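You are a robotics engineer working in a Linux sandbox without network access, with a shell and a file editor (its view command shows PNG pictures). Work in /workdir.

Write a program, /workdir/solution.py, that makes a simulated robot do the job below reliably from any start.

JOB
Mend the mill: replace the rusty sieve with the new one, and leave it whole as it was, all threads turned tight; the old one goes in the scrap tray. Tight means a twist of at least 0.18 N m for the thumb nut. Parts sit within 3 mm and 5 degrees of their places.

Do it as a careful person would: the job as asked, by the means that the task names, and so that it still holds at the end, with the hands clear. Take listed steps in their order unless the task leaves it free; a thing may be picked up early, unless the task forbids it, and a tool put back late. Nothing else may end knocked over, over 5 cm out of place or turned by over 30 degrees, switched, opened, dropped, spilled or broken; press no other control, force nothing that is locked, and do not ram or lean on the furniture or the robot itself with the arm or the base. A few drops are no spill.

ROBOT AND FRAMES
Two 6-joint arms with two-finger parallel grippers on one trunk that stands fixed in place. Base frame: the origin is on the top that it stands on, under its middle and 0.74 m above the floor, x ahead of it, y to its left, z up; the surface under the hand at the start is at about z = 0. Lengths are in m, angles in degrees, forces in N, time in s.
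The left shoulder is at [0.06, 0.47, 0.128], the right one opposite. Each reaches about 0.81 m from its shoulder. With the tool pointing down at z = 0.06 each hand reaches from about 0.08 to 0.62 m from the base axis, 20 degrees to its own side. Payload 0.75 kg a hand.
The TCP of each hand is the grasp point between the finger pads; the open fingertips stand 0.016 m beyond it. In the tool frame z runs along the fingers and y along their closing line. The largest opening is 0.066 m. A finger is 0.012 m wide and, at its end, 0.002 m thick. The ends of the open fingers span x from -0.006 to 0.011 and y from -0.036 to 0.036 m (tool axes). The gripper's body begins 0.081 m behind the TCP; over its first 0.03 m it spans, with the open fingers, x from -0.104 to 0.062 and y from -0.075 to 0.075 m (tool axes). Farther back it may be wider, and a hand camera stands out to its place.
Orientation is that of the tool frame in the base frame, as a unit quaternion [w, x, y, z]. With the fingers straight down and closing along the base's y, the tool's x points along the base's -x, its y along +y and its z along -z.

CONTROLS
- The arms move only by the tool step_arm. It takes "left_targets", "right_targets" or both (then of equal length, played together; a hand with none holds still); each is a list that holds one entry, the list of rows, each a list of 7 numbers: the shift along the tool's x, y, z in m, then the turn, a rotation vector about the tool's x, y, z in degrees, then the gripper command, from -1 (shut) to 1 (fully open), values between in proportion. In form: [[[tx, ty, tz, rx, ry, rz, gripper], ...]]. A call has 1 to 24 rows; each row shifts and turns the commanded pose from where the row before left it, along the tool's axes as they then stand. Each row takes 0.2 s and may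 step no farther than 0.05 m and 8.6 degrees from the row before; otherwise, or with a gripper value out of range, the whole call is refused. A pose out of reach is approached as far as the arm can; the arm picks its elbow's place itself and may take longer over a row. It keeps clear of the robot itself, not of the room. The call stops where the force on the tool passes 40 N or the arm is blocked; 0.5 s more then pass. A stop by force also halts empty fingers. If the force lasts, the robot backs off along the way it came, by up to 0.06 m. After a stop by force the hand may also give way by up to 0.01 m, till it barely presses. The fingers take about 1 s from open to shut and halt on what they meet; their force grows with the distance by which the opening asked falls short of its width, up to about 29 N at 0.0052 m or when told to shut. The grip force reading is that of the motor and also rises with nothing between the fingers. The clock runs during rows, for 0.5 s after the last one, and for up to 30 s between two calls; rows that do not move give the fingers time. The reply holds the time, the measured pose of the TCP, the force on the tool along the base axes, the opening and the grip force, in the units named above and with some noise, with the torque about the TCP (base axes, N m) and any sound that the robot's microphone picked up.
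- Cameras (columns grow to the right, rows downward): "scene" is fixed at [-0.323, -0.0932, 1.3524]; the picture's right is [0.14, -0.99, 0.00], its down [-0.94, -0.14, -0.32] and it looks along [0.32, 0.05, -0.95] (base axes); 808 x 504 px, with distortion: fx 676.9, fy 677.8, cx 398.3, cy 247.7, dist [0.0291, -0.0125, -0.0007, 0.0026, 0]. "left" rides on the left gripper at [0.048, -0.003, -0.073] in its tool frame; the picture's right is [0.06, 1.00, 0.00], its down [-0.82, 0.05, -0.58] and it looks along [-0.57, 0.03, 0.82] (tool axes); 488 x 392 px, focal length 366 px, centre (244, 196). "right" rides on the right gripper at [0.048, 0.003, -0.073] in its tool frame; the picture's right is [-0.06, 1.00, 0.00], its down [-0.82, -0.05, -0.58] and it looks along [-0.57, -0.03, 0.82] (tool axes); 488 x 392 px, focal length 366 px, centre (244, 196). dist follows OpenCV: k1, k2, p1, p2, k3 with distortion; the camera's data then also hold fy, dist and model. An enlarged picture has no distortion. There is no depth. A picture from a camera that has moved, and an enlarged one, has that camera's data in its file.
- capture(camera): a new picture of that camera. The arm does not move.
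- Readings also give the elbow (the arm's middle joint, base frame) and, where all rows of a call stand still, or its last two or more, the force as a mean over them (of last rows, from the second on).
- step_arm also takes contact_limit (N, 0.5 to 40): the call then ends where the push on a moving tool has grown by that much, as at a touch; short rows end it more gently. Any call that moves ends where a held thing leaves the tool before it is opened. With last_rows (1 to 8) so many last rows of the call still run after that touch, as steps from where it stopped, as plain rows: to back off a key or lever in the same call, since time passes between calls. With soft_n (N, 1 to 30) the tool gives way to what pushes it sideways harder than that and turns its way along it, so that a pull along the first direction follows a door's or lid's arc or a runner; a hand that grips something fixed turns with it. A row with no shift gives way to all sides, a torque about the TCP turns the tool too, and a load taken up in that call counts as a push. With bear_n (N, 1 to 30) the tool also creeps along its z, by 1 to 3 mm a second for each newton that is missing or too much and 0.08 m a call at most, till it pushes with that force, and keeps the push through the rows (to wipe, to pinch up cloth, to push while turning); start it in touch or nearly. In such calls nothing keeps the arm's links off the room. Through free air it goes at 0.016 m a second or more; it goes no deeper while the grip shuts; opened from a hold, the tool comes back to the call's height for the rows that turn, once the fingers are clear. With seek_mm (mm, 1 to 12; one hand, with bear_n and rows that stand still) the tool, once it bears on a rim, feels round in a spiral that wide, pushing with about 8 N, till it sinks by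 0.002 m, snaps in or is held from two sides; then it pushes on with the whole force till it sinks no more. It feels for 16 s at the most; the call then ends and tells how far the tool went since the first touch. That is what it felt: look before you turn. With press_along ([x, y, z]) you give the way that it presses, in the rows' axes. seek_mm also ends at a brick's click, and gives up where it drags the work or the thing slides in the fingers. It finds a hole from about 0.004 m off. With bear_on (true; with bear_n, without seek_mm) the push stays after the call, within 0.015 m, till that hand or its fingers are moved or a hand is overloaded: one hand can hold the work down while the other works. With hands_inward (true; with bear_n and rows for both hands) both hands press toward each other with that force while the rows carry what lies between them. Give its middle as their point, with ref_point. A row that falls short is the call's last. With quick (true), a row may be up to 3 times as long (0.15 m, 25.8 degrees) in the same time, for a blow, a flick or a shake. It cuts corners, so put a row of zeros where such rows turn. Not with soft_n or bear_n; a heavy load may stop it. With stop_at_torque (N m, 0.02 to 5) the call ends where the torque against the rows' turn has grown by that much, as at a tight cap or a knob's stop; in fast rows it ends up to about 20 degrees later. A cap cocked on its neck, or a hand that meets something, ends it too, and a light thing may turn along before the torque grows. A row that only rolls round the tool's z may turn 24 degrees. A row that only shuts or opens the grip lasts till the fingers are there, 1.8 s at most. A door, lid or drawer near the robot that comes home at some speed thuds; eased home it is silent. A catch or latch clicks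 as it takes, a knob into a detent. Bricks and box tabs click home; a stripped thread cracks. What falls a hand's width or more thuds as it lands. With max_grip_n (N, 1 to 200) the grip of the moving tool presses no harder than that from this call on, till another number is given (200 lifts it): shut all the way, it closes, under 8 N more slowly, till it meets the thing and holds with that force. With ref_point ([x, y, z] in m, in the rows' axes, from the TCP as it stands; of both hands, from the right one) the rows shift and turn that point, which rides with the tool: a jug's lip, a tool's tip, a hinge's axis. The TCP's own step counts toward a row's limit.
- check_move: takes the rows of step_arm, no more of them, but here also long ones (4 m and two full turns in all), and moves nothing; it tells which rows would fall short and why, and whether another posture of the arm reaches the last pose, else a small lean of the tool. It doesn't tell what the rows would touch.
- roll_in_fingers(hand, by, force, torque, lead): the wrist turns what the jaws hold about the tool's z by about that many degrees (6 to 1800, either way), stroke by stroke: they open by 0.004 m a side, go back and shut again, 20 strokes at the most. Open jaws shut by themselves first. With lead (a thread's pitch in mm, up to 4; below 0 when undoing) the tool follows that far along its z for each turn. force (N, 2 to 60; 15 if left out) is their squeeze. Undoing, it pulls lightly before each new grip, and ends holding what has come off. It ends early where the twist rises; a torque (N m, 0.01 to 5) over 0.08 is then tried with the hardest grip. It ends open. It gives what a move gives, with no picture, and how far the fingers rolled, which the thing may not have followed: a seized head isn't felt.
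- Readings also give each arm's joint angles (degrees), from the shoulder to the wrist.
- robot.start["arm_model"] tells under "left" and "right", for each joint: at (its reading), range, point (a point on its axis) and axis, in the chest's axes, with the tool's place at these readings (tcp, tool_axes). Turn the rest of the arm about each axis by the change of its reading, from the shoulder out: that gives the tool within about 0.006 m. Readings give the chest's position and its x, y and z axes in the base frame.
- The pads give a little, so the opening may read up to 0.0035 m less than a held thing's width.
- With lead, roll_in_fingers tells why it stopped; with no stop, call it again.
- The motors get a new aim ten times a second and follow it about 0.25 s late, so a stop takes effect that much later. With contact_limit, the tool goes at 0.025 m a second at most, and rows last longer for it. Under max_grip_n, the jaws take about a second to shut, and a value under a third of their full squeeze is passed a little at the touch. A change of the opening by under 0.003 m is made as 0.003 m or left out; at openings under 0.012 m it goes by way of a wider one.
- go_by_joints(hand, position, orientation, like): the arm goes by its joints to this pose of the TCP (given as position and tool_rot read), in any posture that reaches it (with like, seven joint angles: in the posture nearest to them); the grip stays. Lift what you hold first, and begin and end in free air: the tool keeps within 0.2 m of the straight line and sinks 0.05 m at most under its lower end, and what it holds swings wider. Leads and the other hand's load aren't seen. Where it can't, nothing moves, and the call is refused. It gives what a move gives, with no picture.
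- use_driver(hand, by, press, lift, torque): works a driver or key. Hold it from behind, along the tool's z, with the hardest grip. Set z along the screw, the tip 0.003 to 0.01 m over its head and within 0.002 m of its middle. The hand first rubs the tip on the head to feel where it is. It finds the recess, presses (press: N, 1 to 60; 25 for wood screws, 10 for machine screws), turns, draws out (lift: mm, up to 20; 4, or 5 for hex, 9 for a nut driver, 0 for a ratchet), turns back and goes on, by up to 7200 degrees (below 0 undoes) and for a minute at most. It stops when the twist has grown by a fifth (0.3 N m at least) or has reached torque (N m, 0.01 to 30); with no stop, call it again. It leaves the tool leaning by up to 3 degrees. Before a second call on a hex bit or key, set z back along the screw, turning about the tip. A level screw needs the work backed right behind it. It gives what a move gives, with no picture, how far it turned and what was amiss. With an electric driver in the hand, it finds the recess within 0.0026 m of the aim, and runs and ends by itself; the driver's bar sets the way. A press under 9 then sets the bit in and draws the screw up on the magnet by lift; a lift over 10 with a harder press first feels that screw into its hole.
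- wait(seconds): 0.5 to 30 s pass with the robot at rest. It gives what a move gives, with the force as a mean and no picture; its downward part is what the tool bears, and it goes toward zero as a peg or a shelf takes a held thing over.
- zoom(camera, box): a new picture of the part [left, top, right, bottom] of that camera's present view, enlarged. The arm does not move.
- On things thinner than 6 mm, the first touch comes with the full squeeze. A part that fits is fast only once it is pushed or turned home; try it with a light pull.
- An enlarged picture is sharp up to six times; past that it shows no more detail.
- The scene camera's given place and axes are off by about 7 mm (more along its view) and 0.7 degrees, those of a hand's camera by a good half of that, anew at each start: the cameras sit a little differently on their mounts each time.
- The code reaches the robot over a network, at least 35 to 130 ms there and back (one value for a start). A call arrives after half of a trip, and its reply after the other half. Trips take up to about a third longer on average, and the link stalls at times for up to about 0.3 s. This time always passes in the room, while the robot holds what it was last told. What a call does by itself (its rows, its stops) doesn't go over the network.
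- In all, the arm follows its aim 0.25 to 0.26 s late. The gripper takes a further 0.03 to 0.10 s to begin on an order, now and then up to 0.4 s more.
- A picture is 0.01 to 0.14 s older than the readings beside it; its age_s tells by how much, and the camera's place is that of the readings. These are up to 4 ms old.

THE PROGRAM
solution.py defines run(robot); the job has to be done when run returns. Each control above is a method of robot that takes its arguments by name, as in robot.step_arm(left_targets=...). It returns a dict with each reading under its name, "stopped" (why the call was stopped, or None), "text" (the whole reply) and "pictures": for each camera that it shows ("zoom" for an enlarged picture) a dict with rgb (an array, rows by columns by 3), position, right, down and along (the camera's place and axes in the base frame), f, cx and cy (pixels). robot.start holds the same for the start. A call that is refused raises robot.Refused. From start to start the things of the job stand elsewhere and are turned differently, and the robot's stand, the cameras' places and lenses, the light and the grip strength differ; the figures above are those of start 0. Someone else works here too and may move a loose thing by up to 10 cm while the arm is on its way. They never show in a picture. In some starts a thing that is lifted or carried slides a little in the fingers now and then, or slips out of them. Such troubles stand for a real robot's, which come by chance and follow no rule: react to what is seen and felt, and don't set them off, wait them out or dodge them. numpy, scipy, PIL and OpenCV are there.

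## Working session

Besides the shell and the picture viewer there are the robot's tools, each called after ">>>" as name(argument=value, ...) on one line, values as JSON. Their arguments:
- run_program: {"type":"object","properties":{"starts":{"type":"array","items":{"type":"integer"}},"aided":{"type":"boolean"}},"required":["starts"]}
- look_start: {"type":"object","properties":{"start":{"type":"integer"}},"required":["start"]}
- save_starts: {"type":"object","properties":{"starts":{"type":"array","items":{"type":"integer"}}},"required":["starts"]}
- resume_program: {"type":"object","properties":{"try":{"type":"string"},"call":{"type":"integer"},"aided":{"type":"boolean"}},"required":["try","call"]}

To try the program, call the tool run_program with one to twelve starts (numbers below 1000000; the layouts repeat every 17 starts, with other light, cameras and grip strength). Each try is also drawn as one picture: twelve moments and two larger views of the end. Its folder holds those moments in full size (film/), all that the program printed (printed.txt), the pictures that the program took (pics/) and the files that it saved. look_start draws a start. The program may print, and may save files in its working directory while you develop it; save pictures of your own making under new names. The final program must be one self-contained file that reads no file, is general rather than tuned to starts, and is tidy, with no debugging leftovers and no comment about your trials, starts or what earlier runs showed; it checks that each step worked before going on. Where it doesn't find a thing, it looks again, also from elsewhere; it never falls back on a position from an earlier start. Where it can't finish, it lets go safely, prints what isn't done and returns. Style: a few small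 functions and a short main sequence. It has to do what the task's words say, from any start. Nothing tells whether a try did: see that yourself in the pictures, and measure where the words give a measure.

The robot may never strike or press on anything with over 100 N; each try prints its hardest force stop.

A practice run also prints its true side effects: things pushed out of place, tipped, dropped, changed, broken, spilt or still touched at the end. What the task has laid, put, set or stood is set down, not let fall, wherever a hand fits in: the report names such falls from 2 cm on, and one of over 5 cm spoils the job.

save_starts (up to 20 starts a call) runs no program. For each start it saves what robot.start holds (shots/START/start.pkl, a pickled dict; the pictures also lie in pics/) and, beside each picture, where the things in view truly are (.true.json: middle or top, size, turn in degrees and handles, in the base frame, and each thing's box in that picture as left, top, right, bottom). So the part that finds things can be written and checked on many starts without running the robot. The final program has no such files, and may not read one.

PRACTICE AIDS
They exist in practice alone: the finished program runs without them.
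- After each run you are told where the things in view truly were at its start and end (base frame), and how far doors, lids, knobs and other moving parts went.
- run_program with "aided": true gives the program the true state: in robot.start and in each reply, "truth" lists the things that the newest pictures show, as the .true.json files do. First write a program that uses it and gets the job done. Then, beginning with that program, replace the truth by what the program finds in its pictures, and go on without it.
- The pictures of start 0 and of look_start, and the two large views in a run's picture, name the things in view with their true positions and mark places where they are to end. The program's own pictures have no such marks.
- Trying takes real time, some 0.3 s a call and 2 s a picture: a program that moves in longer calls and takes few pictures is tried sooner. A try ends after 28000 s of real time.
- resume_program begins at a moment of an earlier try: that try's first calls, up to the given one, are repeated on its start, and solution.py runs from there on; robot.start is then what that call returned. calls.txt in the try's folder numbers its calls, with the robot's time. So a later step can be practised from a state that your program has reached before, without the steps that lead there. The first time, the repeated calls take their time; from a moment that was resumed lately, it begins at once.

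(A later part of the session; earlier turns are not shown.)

```bash
cd /workdir && wc -l src/*.py && cat src/e_steps.py
```

```text
   68 src/a_head.py
  251 src/b_vision.py
  130 src/c_things.py
  266 src/d_arm.py
  597 src/e_steps.py
 1312 total
# ---------------------------------------------------------------- finding things

ASTRAY, ON_TABLE, ON_POST, FITTED = range(4)


class Bench:
    """The two arms and what is known of the things on the table."""

    def __init__(self, robot):
        self.robot = robot
        self.arms = [Arm(robot, name) for name in ("left", "right")]
        self.fitter, self.carrier = self.arms  # the arm at the mill and that at the tray
        self.places = {}
        self.states = {part: ON_TABLE if part is NEW_SIEVE else ON_POST for part in BODIES}
        self.threaded = True  # whether the nut may hold on to the post
        self.scene_error = np.zeros(3)
        self.ground = self.room = None  # points of the table and the free space round each, low and high
        self.handle = self.knob_home = None  # bearings of the mill's handle and the crank's knob

    def nearest(self, place):
        return min(self.fitter, self.carrier, key=lambda arm: span(place - arm.shoulder))

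    def arm_for(self, part, place):
        if part not in SIEVES:
            return self.fitter
        return self.carrier if span(place - self.carrier.shoulder) < 0.5 else self.nearest(place)

    def is_mounted(self, thing):
        return self.states.get(thing) in (ON_POST, FITTED)

    def scene(self, corners):
        """The scene camera's picture of this part of the table."""
        wide = View(self.robot.start["pictures"]["scene"])
        points = np.array([[x, y, z] for x in corners[:, 0] for y in corners[:, 1] for z in (0, 0.1)])
        pixels = np.clip(wide.project(points), 0, wide.clear.shape[::-1]).astype(int)
        box = pixels.min(axis=0).tolist() + pixels.max(axis=0).tolist()
        view = View(self.robot.zoom(camera="scene", box=box)["pictures"]["zoom"])
        view.eye = view.eye - self.scene_error
        return view

    def outlooks(self, place=None):
        """Pictures of the table: the scene camera's, near a place first, then those of the hands."""
        tiles = [square(np.array([0.2, y]), 0.3) for y in (0, -0.35, 0.35)]
        for corners in tiles if place is None else [square(place, 0.22)] + tiles:
            self.clear()
            yield self.scene(corners)
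        for arm in dict.fromkeys([self.carrier, self.fitter]):
            for heading in arm.compass():
                self.clear(but=arm)
                yield arm.look_toward(heading)

    def clear(self, but=None):
        for arm in self.arms:
            if arm is not but:
                arm.rest()


def sightings(bench, thing):
    """Where a thing may be: where it was last, then wherever a picture shows its like."""
    last = bench.places.get(thing)
    if last is not None:
        yield last * FLAT
    for view in bench.outlooks(last):
        fit = find_in(view, thing, 0.0)
        if fit:
            yield (fit.place + thing.face * fit.axes[:, 2]) * FLAT
    raise Failed(f"the {thing.name} was not found")


def look_at(arm, thing, place, far=False):
    """Look for a thing near a place, from high up or from near by."""
    height = 0.28 if far else 0.14 + 1.4 * thing.radius
    back = 0.108 if far else thing.radius + 0.25 * height - 0.048
    heading = arm.heading_for(place, back)
    arm.travel(place * FLAT - back * toward(heading) + (thing.face + height - 0.073) * UP, heading, 0)
    arm.jaws(0.066)
    return find_in(arm.look(), thing, arm.table, square(place, 0.13 + thing.radius))


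def locate(bench, arm, thing):
    """Find a thing from high up and then measure it from near by."""
    for guess in sightings(bench, thing):
        if span(guess - arm.shoulder) > REACH:
            continue
        bench.clear(but=arm)
        fit = look_at(arm, thing, guess, far=True)
        if fit and (thing.radius < 0.08 or span(fit.place - guess) > 0.03):
            guess = fit.place
            fit = look_at(arm, thing, guess)
        if fit and span(fit.place - guess) < 0.03:
            bench.places[thing] = fit.place + thing.face * (fit.axes[:, 2] - UP)
            return bench.places[thing]


def survey(bench, arm):
    """Fit the offsets of the arm's joints so that all views show the mill level and in one place."""
    arm.offsets, arm.surveyed = np.zeros(6), False
    place = locate(bench, arm, MILL) * FLAT
    ahead = bearing(place - arm.shoulder)
    terms = [np.diag(1 / np.r_[np.radians([1, 1, 1.5, 2.5, 2.5, 2.5]), np.inf, np.inf, 0.002])]
    values = [np.zeros(9)]
    for swing, lean, back, level in ((0, 0, 0.1, 0.22), (0, 15, 0.13, 0.19), (45, 0, 0.08, 0.2),
                                     (85, 0, 0.05, 0.19), (0, 0, 0.06, 0.19), (0, 0, 0.03, 0.17)):
        heading = ahead + swing * arm.side
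        hand = place - back * toward(heading) + level * UP
        hand -= max(span(hand - arm.shoulder) - 0.52, 0) * toward(ahead)
        arm.travel(hand, heading, lean)
        view = arm.look()
        fit = max(filter(None, [fit_thing(view, MILL, place, rise=0.005, lean=3),
                                find_in(view, MILL, place[2], square(place, 0.2))]),
                  key=lambda fit: fit.quality)
        if fit.quality < 0.62:
            continue
        top, slopes = fit.place + 0.07 * fit.axes[:, 2], arm.jacobian()
        shifts = slopes[:3] + np.cross(slopes[3:].T, top - arm.place).T
        terms += [np.c_[shifts, -np.eye(3)] / 0.0006, np.c_[slopes[3:5], np.zeros((2, 3))] / 0.003,
                  np.c_[slopes[:3], np.zeros((3, 3))] / 0.02]
        values += [(shifts @ arm.offsets - top + 0.07 * UP) / 0.0006,
                   (slopes[3:5] @ arm.offsets + np.cross(fit.axes[:, 2], UP)[:2]) / 0.003, np.zeros(3)]
        answer = np.linalg.lstsq(np.vstack(terms), np.concatenate(values), rcond=None)[0]
        arm.offsets, place = answer[:6], answer[6:]
    if len(terms) < 12 or np.std(np.vstack(terms) @ answer - np.concatenate(values)) > 1.8:
        raise Failed(f"the {arm.name} camera's views of the mill disagree")
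    arm.surveyed, arm.table, bench.places[MILL] = True, place[2], place


def mill_stands(bench, arm):
    """Whether the mill under the hand stands as it did; if enough shows, it is measured anew."""
    fit = fit_thing(arm.look_past(), MILL, bench.places[MILL] * FLAT + arm.table * UP, rise=0.002, lean=0.3)
    if fit.seen > 0.1 and (fit.quality < 0.35 or fit.place[2] > arm.table + 0.006):
        return False
    if fit.seen > 0.2:
        bench.places[MILL] = fit.place + MILL.face * (fit.axes[:, 2] - UP)
    return True


def stands_at(arm, part, foot, play=0.0045):
    """Whether the hand's camera sees the part standing at this place."""
    view = arm.look()
    fit = fit_thing(view, part, foot, rise=0.003)
    return (fit.quality > part.quality and (abs(fit.place - foot) < play * (1 + FLAT)).all()
            and view.share(part.colour, fit.place + part.face * UP, 0.7 * part.radius) > 0.4)


def handle_bearing(bench):
    """Which way the mill's handle points in the scene camera's picture, or None."""
    bench.clear()
    corners = square(bench.places[MILL], 0.26)
    view = bench.scene(corners)
    mill = find_in(view, MILL, 0.0, corners)
    return mill and red_bearing(view, mill.place + MILL.face * mill.axes[:, 2], 0.19, 0.001)


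def knob_bearing(arm, foot):
    """Which way the knob of the crank at this place points."""
    heading = arm.heading_for(foot, 0.1)
    for back in (0.11, 0.06, 0.16):
        arm.travel(foot - back * toward(heading) + 0.24 * UP, heading, 0)
        arm.jaws(0.066)
        knob = red_bearing(arm.look(), foot + 0.08 * UP, 0.07, 0.00036)
        if knob is not None:
            return knob
    raise Failed("the crank's knob is not in view")


def map_room(bench):
    """See where the table is bare, with nothing over it."""
    cell, levels = 0.005, (0.0, 0.1)
    free = [False for _ in levels]
    for view in bench.outlooks():
        for k, level in enumerate(levels):
            points, tones, clear = view.plan(WORKSPACE, level, cell)
            free[k] = free[k] | np.pad((clear & is_table(*cv2.split(tones)))[2:-2, 2:-2], 2)
    bench.ground = points * FLAT
    bench.room = [cell * cv2.distanceTransform(cv2.medianBlur(np.uint8(f), 3), cv2.DIST_L2, 5) for f in free]


def free_spot(bench, arm, part):
    """A bare place on the table for a part, in easy reach and apart from the other things."""
    def size(thing):
        return 0.082 if thing is CRANK else thing.radius

    ground, (low, high) = bench.ground, bench.room
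    for other, place in bench.places.items():
        if other is not part and not bench.is_mounted(other):
            low = np.minimum(low, span(ground - place) - size(other))
    spare = np.minimum(low - max(size(part), 0.05), (high - 0.09) * 0.6)
    spare[(abs(span(ground - arm.shoulder) - 0.35) > 0.1) | (ground[..., 0] < 0.1)] = -1
    merit = np.minimum(spare, 0.022) - 0.04 * span(ground - bench.places[MILL])
    best = np.unravel_index(merit.argmax(), merit.shape)
    if spare[best] < -0.02:
        raise Failed(f"there is no room for the {part.name}")
    return ground[best] + arm.table * UP


# ---------------------------------------------------------------- handling parts

def rest_level(part):
    """How high the part's foot is when it lies loose on the post."""
    return POST_TOP - 0.0015 if part is NUT else part.seat


def grip_place(part, foot, heading):
    """Where the tool has to be to hold a part in the middle of the pads; the nut, on its axis."""
    return foot + (part.top - part.depth + FINGERTIP) * UP + (part is not NUT) * 0.0025 * toward(heading)


def grip(arm, part):
    arm.jaws(0)
    if abs(arm.width + 0.0015 - part.width) > 0.003:
        raise Failed(f"the fingers missed the {part.name}")


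def let_go(arm):
    arm.held = None
    arm.relax()
    arm.jaws(arm.width + 0.019)
    arm.rise(0.025)


def take_hold(bench, arm, part, foot, heading):
    """Look at a standing part once more from just above it, and grip it."""
    arm.jaws(part.width + 0.018)
    arm.travel(grip_place(part, foot, heading) + 0.03 * UP, heading)
    fit = fit_thing(arm.look(), part, foot)
    if fit.quality < part.quality:
        raise Failed(f"the {part.name} is not where it was")
    bench.places[part] = fit.place
    arm.settle(grip_place(part, fit.place, heading), attitude(heading, arm.lean))
    grip(arm, part)


def pick(bench, arm, part):
    """Find a part, on the post or on the table, grip it and lift it clear."""
    mounted, bench.states[part] = bench.is_mounted(part), ASTRAY
    if mounted and part is NUT and bench.threaded:
        unscrew(bench, arm)
    foot = locate(bench, arm, MILL) + rest_level(part) * UP if mounted else locate(bench, arm, part)
    heading, yaw = arm.heading_for(foot), 0
    if part is CRANK:
        yaw = knob_bearing(arm, foot)
        heading = yaw + np.clip(bench.knob_home, *arm.headings(bench.places[MILL])) - bench.knob_home
        heading = np.clip(wrap(heading if abs(wrap(heading)) < 100 else heading + 180), *arm.headings(foot))
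    take_hold(bench, arm, part, foot, heading)
    low, axes = arm.place, arm.axes
    arm.held, arm.held_width = part, arm.width
    arm.held_place, arm.held_axes = axes.T @ (bench.places[part] - low) * [1, 0, 1], axes.T @ turn(yaw * UP)
    arm.rise(0.012 + mounted * (POST_TOP - rest_level(part)))
    bench.threaded = mounted and not mill_stands(bench, arm)
    if bench.threaded:
        arm.sink(low, axes)
        let_go(arm)
        raise Failed(f"the mill comes up with the {part.name}")


def check_hold(arm):
    """Measure how the part sits in the fingers."""
    part = arm.held
    fit = fit_thing(arm.look(), part, arm.place + arm.axes @ arm.held_place, arm.axes @ arm.held_axes,
                    rise=0.003, lean=2)
    if fit.quality < part.quality or tilt(fit.axes.T @ arm.axes @ arm.held_axes) > 5:
        raise Failed(f"the {part.name} has shifted in the fingers")
    face = fit.place + part.face * fit.axes[:, 2]
    arm.held_place = arm.axes.T @ (face - arm.place) - part.face * arm.held_axes[:, 2]


def set_down(bench, arm, foot, lean):
    """Stand the held part on a level place. A hand that leans far does so toward the table's end."""
    part = arm.held
    heading = arm.heading_for(foot) if abs(lean) < 20 else -90 * arm.side * np.sign(lean)
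    axes = attitude(heading, lean)
    goal = foot - axes @ arm.held_place
    arm.travel(goal + 0.06 * UP, heading, lean)
    bench.places[part] = foot
    arm.sink(goal, axes, beyond=0.005)
    let_go(arm)


def slip_on(bench, arm, heading):
    """Lower the held part over the post till it sits."""
    part, axes = arm.held, attitude(heading, arm.lean)
    arm.travel(bench.places[MILL] - axes @ arm.held_place + (POST_TOP + 0.03) * UP, heading)
    check_hold(arm)
    if not mill_stands(bench, arm):
        raise Failed("the mill is not where it was")
    entry = POST_TOP - part.hollow
    for count in range(12):
        goal = bench.places[MILL] - axes @ arm.held_place + 0.001 * np.sqrt(count) * toward(137.5 * count)
        arm.settle(goal + (entry + 0.004) * UP, axes)
        arm.sink(goal + (entry - 0.004) * UP, axes)
        if arm.push < 15:
            arm.sink(goal + rest_level(part) * UP, axes, beyond=0.004)
        if abs(arm.place[2] - goal[2] - rest_level(part)) < 0.004:
            return
        arm.rise(goal[2] + entry + 0.01 - arm.place[2])
        check_hold(arm)
    raise Failed(f"the {part.name} does not go down the post")


def aim_crank(bench, arm, foot, heading):
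    """Turn the crank on the post till its knob points as it did at first."""
    for _ in range(3):
        error = wrap(knob_bearing(arm, foot) - bench.knob_home)
        if abs(error) < 2.5:
            return
        take_hold(bench, arm, CRANK, foot, heading)
        arm.roll(error)
        let_go(arm)


# ---------------------------------------------------------------- the nut

TIGHT = 0.38  # N m as read, which includes the wrist's friction


def meet_nut(bench, arm, heading, level):
    """Bring the open fingers round the nut, which is about that high; tell how high it is."""
    if abs(arm.heading - heading) > 10 or span(arm.place - bench.places[MILL]) > 0.01:
        mill = locate(bench, arm, MILL)
        arm.jaws(NUT.width + 0.014)
        arm.travel(grip_place(NUT, mill + level * UP, heading) + 0.03 * UP, heading)
    nut = fit_thing(arm.look(), NUT, bench.places[MILL] + level * UP, rise=0.003)
    if nut.quality < NUT.quality:
        raise Failed("the thumb nut is not on the post")
    top = nut.place + NUT.top * nut.axes[:, 2]
    bench.places[MILL] = top * FLAT + bench.places[MILL] * UP
    goal = grip_place(NUT, top - NUT.top * UP, heading)
    if span(goal - arm.place) > 0.0013 or abs(goal[2] - arm.place[2]) > 0.003:
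        arm.settle(goal, attitude(heading))
    return top[2] - NUT.top - bench.places[MILL][2]


def stroke(arm, work):
    """Grip the nut, do the work on it, open and roll back."""
    start = arm.heading
    grip(arm, NUT)
    outcome = work()
    arm.relax()
    arm.jaws(NUT.width + 0.014)
    arm.roll(arm.heading - start)
    return outcome


def unscrew(bench, arm):
    """Turn the nut left till it is at the post's end and rises no more."""
    def work():
        arm.bear(0.009)
        arm.roll(arm.heading - last, stop_at_torque=0.15 if is_high else 2)

    levels = [NUT.seat + 0.003]
    first, last = arm.headings(bench.places[MILL])
    for _ in range(26):
        levels.append(meet_nut(bench, arm, first, levels[-1]))
        is_high = levels[-1] > POST_TOP - 0.004
        if is_high and len(levels) > 4 and levels[-1] - levels[-4] < 0.0009:
            bench.threaded = False
            arm.rise(0.025)
            return
        stroke(arm, work)
    raise Failed("the thumb nut does not come off")


def turn_home(arm, last):
    """Turn the nut right, bearing on it so that the mill stays put; tell whether it got tight."""
    arm.bear(0.011)
    arm.roll(arm.heading - last, step=12, stop_at_torque=0.15)
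    for _ in range(int((arm.heading - last) / 4)):
        arm.bear(0.013)
        arm.roll(4)
        if arm.twist > TIGHT:
            return True
    return False


def tighten(bench, arm):
    """Screw down the nut that the hand has set on the post."""
    arm.held, bench.threaded, levels = None, True, [rest_level(NUT)]
    last, first = arm.headings(bench.places[MILL])
    while not stroke(arm, lambda: turn_home(arm, last)):
        levels.append(meet_nut(bench, arm, first, levels[-1]))
        if len(levels) > 5 and levels[-1] > levels[-6] - 0.001:
            raise Failed("the thumb nut does not take the thread")
    arm.rise(0.025)


# ---------------------------------------------------------------- mishaps

def landing_places(bench, part):
    """Where a part may have fallen: where it was last, in the mill, or where its colour shows."""
    last = bench.places.get(part, bench.places[MILL])
    yield from (last, bench.places[MILL])
    for view in bench.outlooks(last):
        yield from (fit.place for fit in [find_in(view, part, 0.0)] if fit)
        for patch in silhouettes(view, BODIES[part], 0.04, WORKSPACE):
            middle = patch.mean(axis=0)
            if view.share(is_ground, middle, span(patch - middle).max() + 0.008) > 0.3:
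                yield middle


def measure_fallen(arm, body, place, distance):
    """The middle and the axis of a body that lies near this place, from four sides; or None."""
    choices = []
    for heading in np.linspace(*arm.headings(place), 4):
        axes = attitude(heading)
        hand = place - axes @ (arm.camera + distance * unit(arm.camera_axes[:, 2] + 0.4 * UP))
        arm.travel(hand * FLAT + max(hand[2], CLEAR_LEVEL + 0.02) * UP, heading, 0)
        view = arm.look()
        found = silhouettes(view, body, place[2], square(place, 0.16))
        found.sort(key=lambda patch: span(patch.mean(axis=0) - place))
        choices.append([touching_planes(view, patch) for patch in found[:2]] + [np.zeros((0, 4))])
    fits = [fit_body(planes, body) for planes in map(np.vstack, product(*choices)) if len(planes) > 24]
    touches, middle, axis = max(fits, key=lambda fit: fit[0], default=(0, place, UP))
    return (middle, axis) if touches > 33 and 0 < middle[2] - arm.table < 0.19 else None


def stand_up(bench, arm, part, middle, axis):
    """Grip a fallen part across its axis, swing it upright and stand it on the table."""
    body, spot = BODIES[part], free_spot(bench, arm, part)
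    aside = middle - bench.places[MILL]
    way = aside if span(axis) < 0.2 or (part in (NUT, COLLAR) and span(aside) < MILL.radius) else axis
    heading = np.clip(wrap(2 * bearing(way)) / 2, *arm.headings(middle))
    slant = np.degrees(np.arctan2(-axis @ toward(heading), axis[2]))
    most = (20 if span(aside) < 0.17 else 36) * (span(middle - arm.shoulder) > 0.24)
    lean = np.clip(slant, -most, most)
    last_lean = np.clip(lean - slant, -body.swing, body.swing)
    pinch, axes = np.array([0.0025, 0, FINGERTIP - body.depth]), attitude(heading, lean)
    arm.jaws(part.width + 0.018)
    arm.travel(middle - axes @ pinch + 0.06 * UP, heading, lean)
    arm.sink(middle - axes @ pinch, axes)
    arm.relax()
    arm.jaws(0)
    if arm.width < 0.008:
        raise Failed(f"the fingers missed the {part.name}")
    arm.held, arm.held_width = part, arm.width
    arm.held_place = pinch - body.level * attitude(0, last_lean)[2]
    arm.rise(0.03)
    for place in (middle, spot):
        arm.move(place * FLAT + (CLEAR_LEVEL + body.level) * UP, axes)
    set_down(bench, arm, spot, last_lean)


def retrieve(bench, part):
    """Look for a part that has gone astray. Note where it stands, or go a step toward standing it up."""
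    mill, visited = locate(bench, bench.fitter, MILL), []
    if stands_at(bench.fitter, part, mill + rest_level(part) * UP, play=0.013):
        bench.states[part] = ON_POST
        return
    for place in landing_places(bench, part):
        arm = bench.arm_for(part, place)
        if span(place - arm.shoulder) > REACH or any(span(place - other) < 0.04 for other in visited):
            continue
        visited.append(place)
        bench.clear(but=arm)
        fit = span(place - mill) > 0.05 and look_at(arm, part, place, far=True)
        fit = fit and look_at(arm, part, fit.place)
        if fit and stands_at(arm, part, fit.place * FLAT + (arm.table + 0.001) * UP, play=0.006):
            bench.places[part], bench.states[part] = fit.place, ON_TABLE
            return
        pose = measure_fallen(arm, BODIES[part], place * FLAT + 0.05 * UP, 0.33)
        if pose and span(pose[0] - mill) < MILL.radius and bench.is_mounted(CRANK):
            break
        if pose:
            stand_up(bench, arm, part, *(measure_fallen(arm, BODIES[part], pose[0], 0.22) or pose))
            return
    if not bench.is_mounted(CRANK):
        raise Failed(f"the {part.name} was not found")
    take_apart(bench)


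def back_off(bench):
    """Set down whatever a hand holds, and take the hands away."""
    for arm in bench.arms:
        if arm.held:
            arm.rise(0.05)
            set_down(bench, arm, free_spot(bench, arm, arm.held), arm.lean)
        elif arm.place[2] < CLEAR_LEVEL - 0.025:
            let_go(arm)
    bench.clear()


def recover(bench):
    """After a mishap, see to it that each part is on the post or stands on the table."""
    back_off(bench)
    for _ in range(6):
        strays = [part for part, state in bench.states.items() if state == ASTRAY]
        if not strays:
            return
        retrieve(bench, strays[0])
    raise Failed(f"the {strays[0].name} cannot be stood up")


# ---------------------------------------------------------------- the job

def get_ready(bench):
    """Find the things, and learn how the arms and their cameras truly stand."""
    bench.clear()
    for arm in bench.arms:
        if not (arm.find_camera() or any(arm.look_toward(way) and arm.find_camera() for way in arm.compass())):
            raise Failed(f"the {arm.name} camera does not see the fingers")
    for thing in (NEW_SIEVE, TRAY, MILL):
        bench.places[thing] = next(sightings(bench, thing))
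    rough, bench.handle = bench.places[MILL], handle_bearing(bench)
    fitter, carrier = bench.fitter, bench.carrier = bench.nearest(rough), bench.nearest(bench.places[NEW_SIEVE])
    if carrier is not fitter:
        survey(bench, carrier)
        carrier.lean = float(np.clip(200 * (span(bench.places[MILL] - carrier.shoulder) - 0.5), 0, 17))
    survey(bench, fitter)
    bench.scene_error += rough - bench.places[MILL] * FLAT
    bench.knob_home = knob_bearing(fitter, bench.places[MILL] + CRANK.seat * UP)
    map_room(bench)


def take_apart(bench):
    arm = bench.fitter
    for part in filter(bench.is_mounted, (NUT, COLLAR, CRANK)):
        spot = free_spot(bench, arm, part)
        pick(bench, arm, part)
        set_down(bench, arm, spot, arm.lean)
        if not (stands_at(arm, part, spot) or look_at(arm, part, spot)):
            raise Failed(f"the {part.name} does not stand where it was set down")
        bench.states[part] = ON_TABLE


def scrap_sieve(bench):
    arm = bench.carrier
    if not bench.is_mounted(OLD_SIEVE) and bench.arm_for(OLD_SIEVE, bench.places[OLD_SIEVE]) is not arm:
        put_on(bench, OLD_SIEVE)  # the hands pass it on by way of the post
    tray = locate(bench, arm, TRAY)
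    pick(bench, arm, OLD_SIEVE)
    set_down(bench, arm, tray + 0.004 * UP, arm.lean)
    if span(locate(bench, arm, OLD_SIEVE) - locate(bench, arm, TRAY)) > 0.02:
        raise Failed("the rusty sieve is not in the tray")
    bench.states[OLD_SIEVE] = ON_TABLE


def put_on(bench, part):
    """Fetch a part and seat it on the post; the nut is turned tight."""
    arm = bench.arm_for(part, bench.places[part])
    handle = handle_bearing(bench) if part is CRANK else None
    if None not in (handle, bench.handle):
        bench.knob_home, bench.handle = wrap(bench.knob_home + handle - bench.handle), handle
    mill = locate(bench, arm, MILL)
    heading = arm.headings(mill)[1] if part is NUT else arm.heading_for(mill)
    if part in SIEVES:
        arm.travel(grip_place(part, mill + (POST_TOP + 0.02) * UP, heading), heading)
        mill_stands(bench, arm)  # measured now, as the sieve will hide it
    pick(bench, arm, part)
    if part is CRANK:
        knob = bearing(attitude(0) @ arm.held_axes[:, 0])
        heading = np.clip(wrap(bench.knob_home - knob), *arm.headings(mill) + [-5, 5])
    slip_on(bench, arm, heading)
    if part is NUT:
        tighten(bench, arm)
    else:
        let_go(arm)
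    seat = bench.places[MILL] * FLAT + (arm.table + part.seat) * UP
    if not stands_at(arm, part, seat):
        raise Failed(f"the {part.name} does not sit in its place")
    if part is CRANK:
        aim_crank(bench, arm, seat, heading)
    bench.states[part] = FITTED


def put_together(bench):
    for part in (NEW_SIEVE, CRANK, COLLAR, NUT):
        if bench.states[part] != FITTED:
            put_on(bench, part)


def attempt(bench, *steps):
    """Do the steps, and tell whether they worked."""
    try:
        for step in steps:
            step(bench)
    except (Failed, bench.robot.Refused) as mishap:
        print(f"Mishap: {mishap}.")
        return False
    return True


STEPS = [
    ("find the things", get_ready),
    ("take off the thumb nut, the collar and the crank", take_apart),
    ("put the rusty sieve in the scrap tray", scrap_sieve),
    ("put the mill together with the new sieve and tighten the nut", put_together),
    ("take the hands away", Bench.clear),
]


def run(robot):
    bench = Bench(robot)
    for done, (_, step) in enumerate(STEPS):
        if not (attempt(bench, step) or any(attempt(bench, recover, step) for _ in range(8))):
            attempt(bench, back_off)
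            print("Not done: " + "; ".join(name for name, _ in STEPS[done:]) + ".")
            return
    print("The mill is mended.")
```

```bash
cd /workdir && cat src/a_head.py src/d_arm.py
```

```text
"""Mend the food mill: take it apart, swap the sieve and put it together again.

Places are base-frame points in metres and angles are in degrees. The place of
a thing is the middle of its foot. A heading is the way in which a hand's
camera looks, seen from above.
"""
from dataclasses import dataclass
from itertools import product
from typing import Callable

import cv2
import numpy as np
from scipy.spatial.transform import Rotation

UP = np.array([0.0, 0.0, 1.0])
FLAT = np.array([1.0, 1.0, 0.0])
WORKSPACE = np.array([[-0.2, -0.65], [0.6, 0.65]])
ROBOT_FEET = [([0, 0, 0], 0.06), ([0.06, 0.47, 0], 0.1), ([0.06, -0.47, 0], 0.1)]


class Failed(Exception):
    """A step did not work."""


# ---------------------------------------------------------------- geometry

def turn(vector):
    return Rotation.from_rotvec(vector, degrees=True).as_matrix()


def turn_of(matrix):
    return Rotation.from_matrix(matrix).as_rotvec(degrees=True)


def unit(vector):
    return vector / np.linalg.norm(vector, axis=-1, keepdims=True)


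def span(vector):
    """Length as seen from above."""
    return np.hypot(vector[..., 0], vector[..., 1])


def bearing(vector):
    return np.degrees(np.arctan2(vector[1], vector[0]))


def toward(heading):
    return turn(heading * UP)[:, 0]


def wrap(angle):
    return (angle + 180) % 360 - 180


def tilt(axes):
    return np.degrees(np.arccos(np.clip(axes[2, 2], -1, 1)))


def square(middle, half):
    return middle[:2] + np.array([[-half], [half]])


def attitude(heading, lean=0.0):
    """Tool axes with the fingers down, their tips leaning toward the heading."""
    return turn(heading * UP) @ turn([0, 180 - lean, 0])


# ---------------------------------------------------------------- arms

CLEAR_LEVEL = 0.185  # at this height the hand and its load pass over the mill
FINGERTIP = 0.016
REACH = 0.7


def finger_corners(width, side):
    """The end of a finger as the hand's camera sees it, in the tool frame."""
    corners = np.array([[0.0121, 0.0104, -0.004], [0.0087, 0, FINGERTIP],
                        [-0.0018, 0, FINGERTIP], [-0.0089, 0.0019, -0.004]])
    return (corners + [0, width / 2, 0]) * [1, side, 1]


class Arm:
    """One arm, with three poses: as commanded (aim), as read, and as it truly is."""

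    def __init__(self, robot, name):
        self.robot, self.name = robot, name
        self.model = robot.start["arm_model"][name]
        self.shoulder = np.add(self.model["point"][1], robot.start["chest position"]) * FLAT
        self.side = np.sign(self.shoulder[1])
        self.offsets, self.surveyed, self.table = np.zeros(6), False, 0.0
        self.grip, self.lean = 1.0, 0.0
        self.held = self.held_width = None
        self.held_place = self.held_axes = None  # the held part's pose in the tool frame
        self.note(robot.start)
        self.aim_place, self.aim_axes = self.place, self.axes
        view = View(robot.start["pictures"][name])
        self.camera_axes = self.axes.T @ view.axes
        self.camera = self.camera_given = self.axes.T @ (view.eye - self.place)

    def note(self, reply):
        def read(key):
            return np.array(reply[f"{self.name}_{key}"])

        self.width, self.joints = read("gripper_width"), read("joint angles")
        self.load = np.r_[read("contact_force"), read("ft_torque")]
        self.push, self.twist = self.load[2], self.load[5]
        self.read_place = read("position")
        self.read_axes = Rotation.from_quat(np.roll(read("tool_rot"), -1)).as_matrix()

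    def jacobian(self):
        """The tool's shift and turn for each radian of each joint."""
        frame, origin, axes, points = np.eye(3), np.zeros(3), [], []
        for k, (low, high) in enumerate(self.model["range"]):
            if low < high:
                axis, point = np.array(self.model["axis"][k]), np.array(self.model["point"][k])
                axes.append(frame @ axis)
                points.append(frame @ point + origin)
                frame = frame @ turn(axis * (self.joints[k] - self.model["at"][k]))
                origin = points[-1] - frame @ point
        levers = frame @ self.model["tcp"] + origin - np.array(points)
        return np.hstack([np.cross(axes, levers), axes]).T

    @property
    def place(self):
        return self.read_place + self.jacobian()[:3] @ self.offsets

    @property
    def axes(self):
        return turn(np.degrees(self.jacobian()[3:] @ self.offsets)) @ self.read_axes

    @property
    def heading(self):
        return bearing(-self.axes[:, 0])

    def play(self, rows, **limits):
        """Run rows of shifts and turns; tell why they were stopped, or None."""
        for first in range(0, len(rows), 24):
            batch = [[*map(float, row), self.grip] for row in rows[first:first + 24]]
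            reply = self.robot.step_arm(**{f"{self.name}_targets": [batch]}, **limits)
            self.note(reply)
            if reply["stopped"]:
                self.aim_place, self.aim_axes = self.read_place, self.read_axes
            else:
                for row in batch:
                    self.aim_place = self.aim_place + self.aim_axes @ row[:3]
                    self.aim_axes = self.aim_axes @ turn(row[3:6])
            if self.held and self.width < self.held_width - 0.006:
                lost, self.held = self.held, None
                raise Failed(f"the {lost.name} slipped from the fingers")
            if reply["stopped"]:
                return reply["stopped"]
        return None

    def shift(self, way, spin=(0, 0, 0), step=0.03):
        """Shift and turn the aim, along and about the base axes."""
        spin = self.aim_axes.T @ spin
        count = int(np.ceil(max(np.linalg.norm(way) / step, np.linalg.norm(spin) / 8.5, 1)))
        return self.play([np.r_[(self.aim_axes @ turn(spin * k / count)).T @ way, spin] / count
                          for k in range(count)])

    def joint_turns(self, way, spin):
        return np.linalg.lstsq(self.jacobian(), np.r_[way, np.radians(spin)], rcond=0.005)[0]

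    def turns_to(self, place, axes):
        return self.joint_turns(place - self.read_place, turn_of(axes @ self.read_axes.T))

    def friction(self):
        """How far the aim of each joint has to lead before the joint follows."""
        return np.radians([0.15, 2.5 * span(self.read_place - self.shoulder), 0.43, 0.19, 0.25, 0.2])

    def reckon_aim(self, old_place, old_axes, most):
        """Correct the record of the aim: a joint that has turned freely trails it by its friction."""
        went, friction = -self.turns_to(old_place, old_axes), self.friction()
        lead = np.clip(self.turns_to(self.aim_place, self.aim_axes), -most * friction, most * friction)
        turned = abs(went) > 0.004 + 0.25 * np.linalg.norm(self.read_place - old_place)
        gap = self.jacobian() @ np.where(turned, np.sign(went) * friction, lead)
        self.aim_place = self.read_place + gap[:3]
        self.aim_axes = turn(np.degrees(gap[3:])) @ self.read_axes

    def move(self, place, axes):
        """Go straight to about this pose through free air."""
        for _ in range(2):
            way = place - self.place + self.read_place - self.aim_place
            spin = turn_of(self.read_axes @ self.axes.T @ axes @ self.aim_axes.T)
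            before = self.read_place, self.read_axes
            if self.shift(way, spin):
                raise Failed(f"the {self.name} arm met something")
            self.reckon_aim(*before, most=1)
            if np.linalg.norm(place - self.place) < 0.015 and np.linalg.norm(turn_of(axes.T @ self.axes)) < 2.5:
                return

    def travel(self, place, heading, lean=None):
        """Go up, across and down to this pose. The hand turns by way of the front."""
        lean = self.lean if lean is None else lean
        if self.place[2] < CLEAR_LEVEL - 0.025:
            self.move(self.place * FLAT + CLEAR_LEVEL * UP, self.axes)
        above = place * FLAT + max(place[2], CLEAR_LEVEL) * UP
        if abs(heading - self.heading) > 150:
            self.move((self.place + above) / 2, attitude((heading + self.heading) / 2, lean))
        self.move(above, attitude(heading, lean))
        if place[2] < CLEAR_LEVEL:
            self.move(place, attitude(heading, lean))

    def rest(self):
        place = self.shoulder + [0.22, 0, 0.22]
        if np.linalg.norm(place - self.place) > 0.03:
            self.travel(place, -40 * self.side, 0)

    def bear(self, depth):
        """Aim this far below the tool; beyond the joints' friction, a millimetre is a newton."""
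        self.shift((self.read_place[2] - self.aim_place[2] - depth) * UP)

    def relax(self):
        self.shift(self.read_place - self.aim_place, turn_of(self.read_axes @ self.aim_axes.T))

    def creep(self, goal, axes, rise):
        """A step up or down that steers toward the goal and allows for the joints' friction."""
        way = np.clip(0.8 * (goal - self.place) * FLAT, -0.004, 0.004) + rise * UP
        spin = turn_of(axes @ self.axes.T)
        turns = self.joint_turns(way, spin - np.clip(spin, -0.6, 0.6))
        lead = np.sign(turns) * self.turns_to(self.aim_place, self.aim_axes)
        slack = np.clip(0.7 * self.friction() - lead, 0, 1.5 * abs(turns))
        step = self.jacobian() @ (turns + np.sign(turns) * slack)
        before = self.read_place, self.read_axes
        stopped = self.shift(step[:3], np.degrees(step[3:]), step=0.005)
        if self.push < 10:
            self.reckon_aim(*before, most=3)
        return stopped

    def rise(self, height):
        """Go straight up."""
        goal, axes = self.place + height * UP, self.axes
        for _ in range(20):
            left = goal[2] - self.place[2]
            if left < 0.003:
                return
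            if self.creep(goal, axes, min(left + 0.001, 0.012)):
                break
        raise Failed(f"the {self.name} arm is held back")

    def sink(self, goal, axes, beyond=0.0):
        """Go down to the goal in ever shorter steps, and that far beyond it, or till a touch."""
        for _ in range(30):
            level = self.place[2]
            left = level - goal[2]
            if left + beyond < 0.0008:
                return
            step = min(np.clip(left / 2, 0.002, 0.012), left + beyond)
            if self.creep(goal, axes, -step) or (self.push > 15 and level - self.place[2] < 0.4 * step):
                return

    def settle(self, goal, axes):
        """Come exactly to a goal in free air, below the hand or close to it."""
        self.sink(goal, axes)
        for attempt in range(12):
            way = goal - self.place
            if span(way) < 0.0007 + 0.00007 * attempt and abs(way[2]) < 0.0012 + 0.0001 * attempt:
                return
            if self.push > 20 or self.creep(goal, axes, np.clip(0.8 * way[2], -0.002, 0.01)):
                break
        raise Failed(f"the {self.name} hand does not get to its place")

    def jaws(self, width):
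        grip = float(np.clip(width / 0.033 - 1, -1, 1))
        if grip != self.grip:
            self.grip = grip
            self.play([np.zeros(6)])

    def roll(self, angle, step=22.5, **limits):
        """Roll about the fingers; above zero is clockwise as seen from above."""
        count = int(np.ceil(abs(angle) / step))
        return self.play([[0, 0, 0, 0, 0, angle / count]] * count, **limits)

    def look(self, masked=True):
        """A picture from the hand's camera, less the fingers."""
        view = View(self.robot.capture(camera=self.name)["pictures"][self.name])
        self.read_axes = Rotation.from_matrix(view.axes @ self.camera_axes.T).as_matrix()
        self.read_place = view.eye - self.read_axes @ self.camera_given
        place, axes = self.place, self.axes
        view.eye, view.axes = place + axes @ self.camera, axes @ self.camera_axes
        view.surveyed = self.surveyed
        for side in (-1, 1) if masked else ():
            upper, tip, heel, lower = view.project(place + finger_corners(self.width, side) @ axes.T)
            upper, lower = tip + 4 * (upper - tip), heel + 4 * (lower - heel)
            view.hide([upper, tip, heel, lower, [upper[0], lower[1]]])
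        return view

    def look_past(self):
        """A picture less the fingers and what they hold."""
        view = self.look()
        if self.held:
            body = np.vstack([circle(self.held.girth, level) for level in (0, self.held.face)])[:, :3]
            view.hide(view.project(self.place + (self.held_place + body @ self.held_axes.T) @ self.axes.T))
        return view

    def find_camera(self):
        """Correct the camera's place on the hand by where it sees the fingertips."""
        outline = []
        for side, kind in ((-1, DARKER), (1, LIGHTER)):
            corners = finger_corners(self.width, side)
            outline += [line(start, end, kind) for start, end in zip(corners, corners[1:])]
        view = self.look(masked=False)
        fit = fit_outline(view, np.vstack(outline), self.place, self.axes,
                          np.array([0.004, 0.004, 0.004, 0.2, 0.2, 0.4]), (30, 20, 10, 5, 3, 2))
        if fit.quality > 0.8:
            tips = np.array([0.003, 0, FINGERTIP])
            self.camera = self.camera + tips - self.axes.T @ (fit.place + fit.axes @ tips - self.place)
        return fit.quality > 0.8

    def compass(self):
        """Headings in which the camera sees all the table that this arm reaches."""
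        return np.arange(-105, 50, 25) * self.side

    def look_toward(self, heading):
        self.travel(self.shoulder + 0.22 * toward(heading) + 0.3 * UP, heading, -12)
        self.jaws(0.066)
        return self.look()

    def headings(self, place):
        """The least and the greatest heading that the hand can have at a place."""
        return np.clip(bearing(place - self.shoulder) + np.array([-155, 155]), -90, 90)

    def heading_for(self, place, back=0.0):
        """The easiest heading with which the hand, that far short of a place, clears the robot."""
        def cost(heading):
            hand = place - back * toward(heading)
            nose = hand + 0.1 * toward(heading)
            return (abs(heading - bearing(place - self.shoulder)) / 3000 + max(0.14 - span(nose), 0)
                    + max(0.21 - span(hand - self.shoulder), 0))

        return min(range(-90, 91, 5), key=cost)
```

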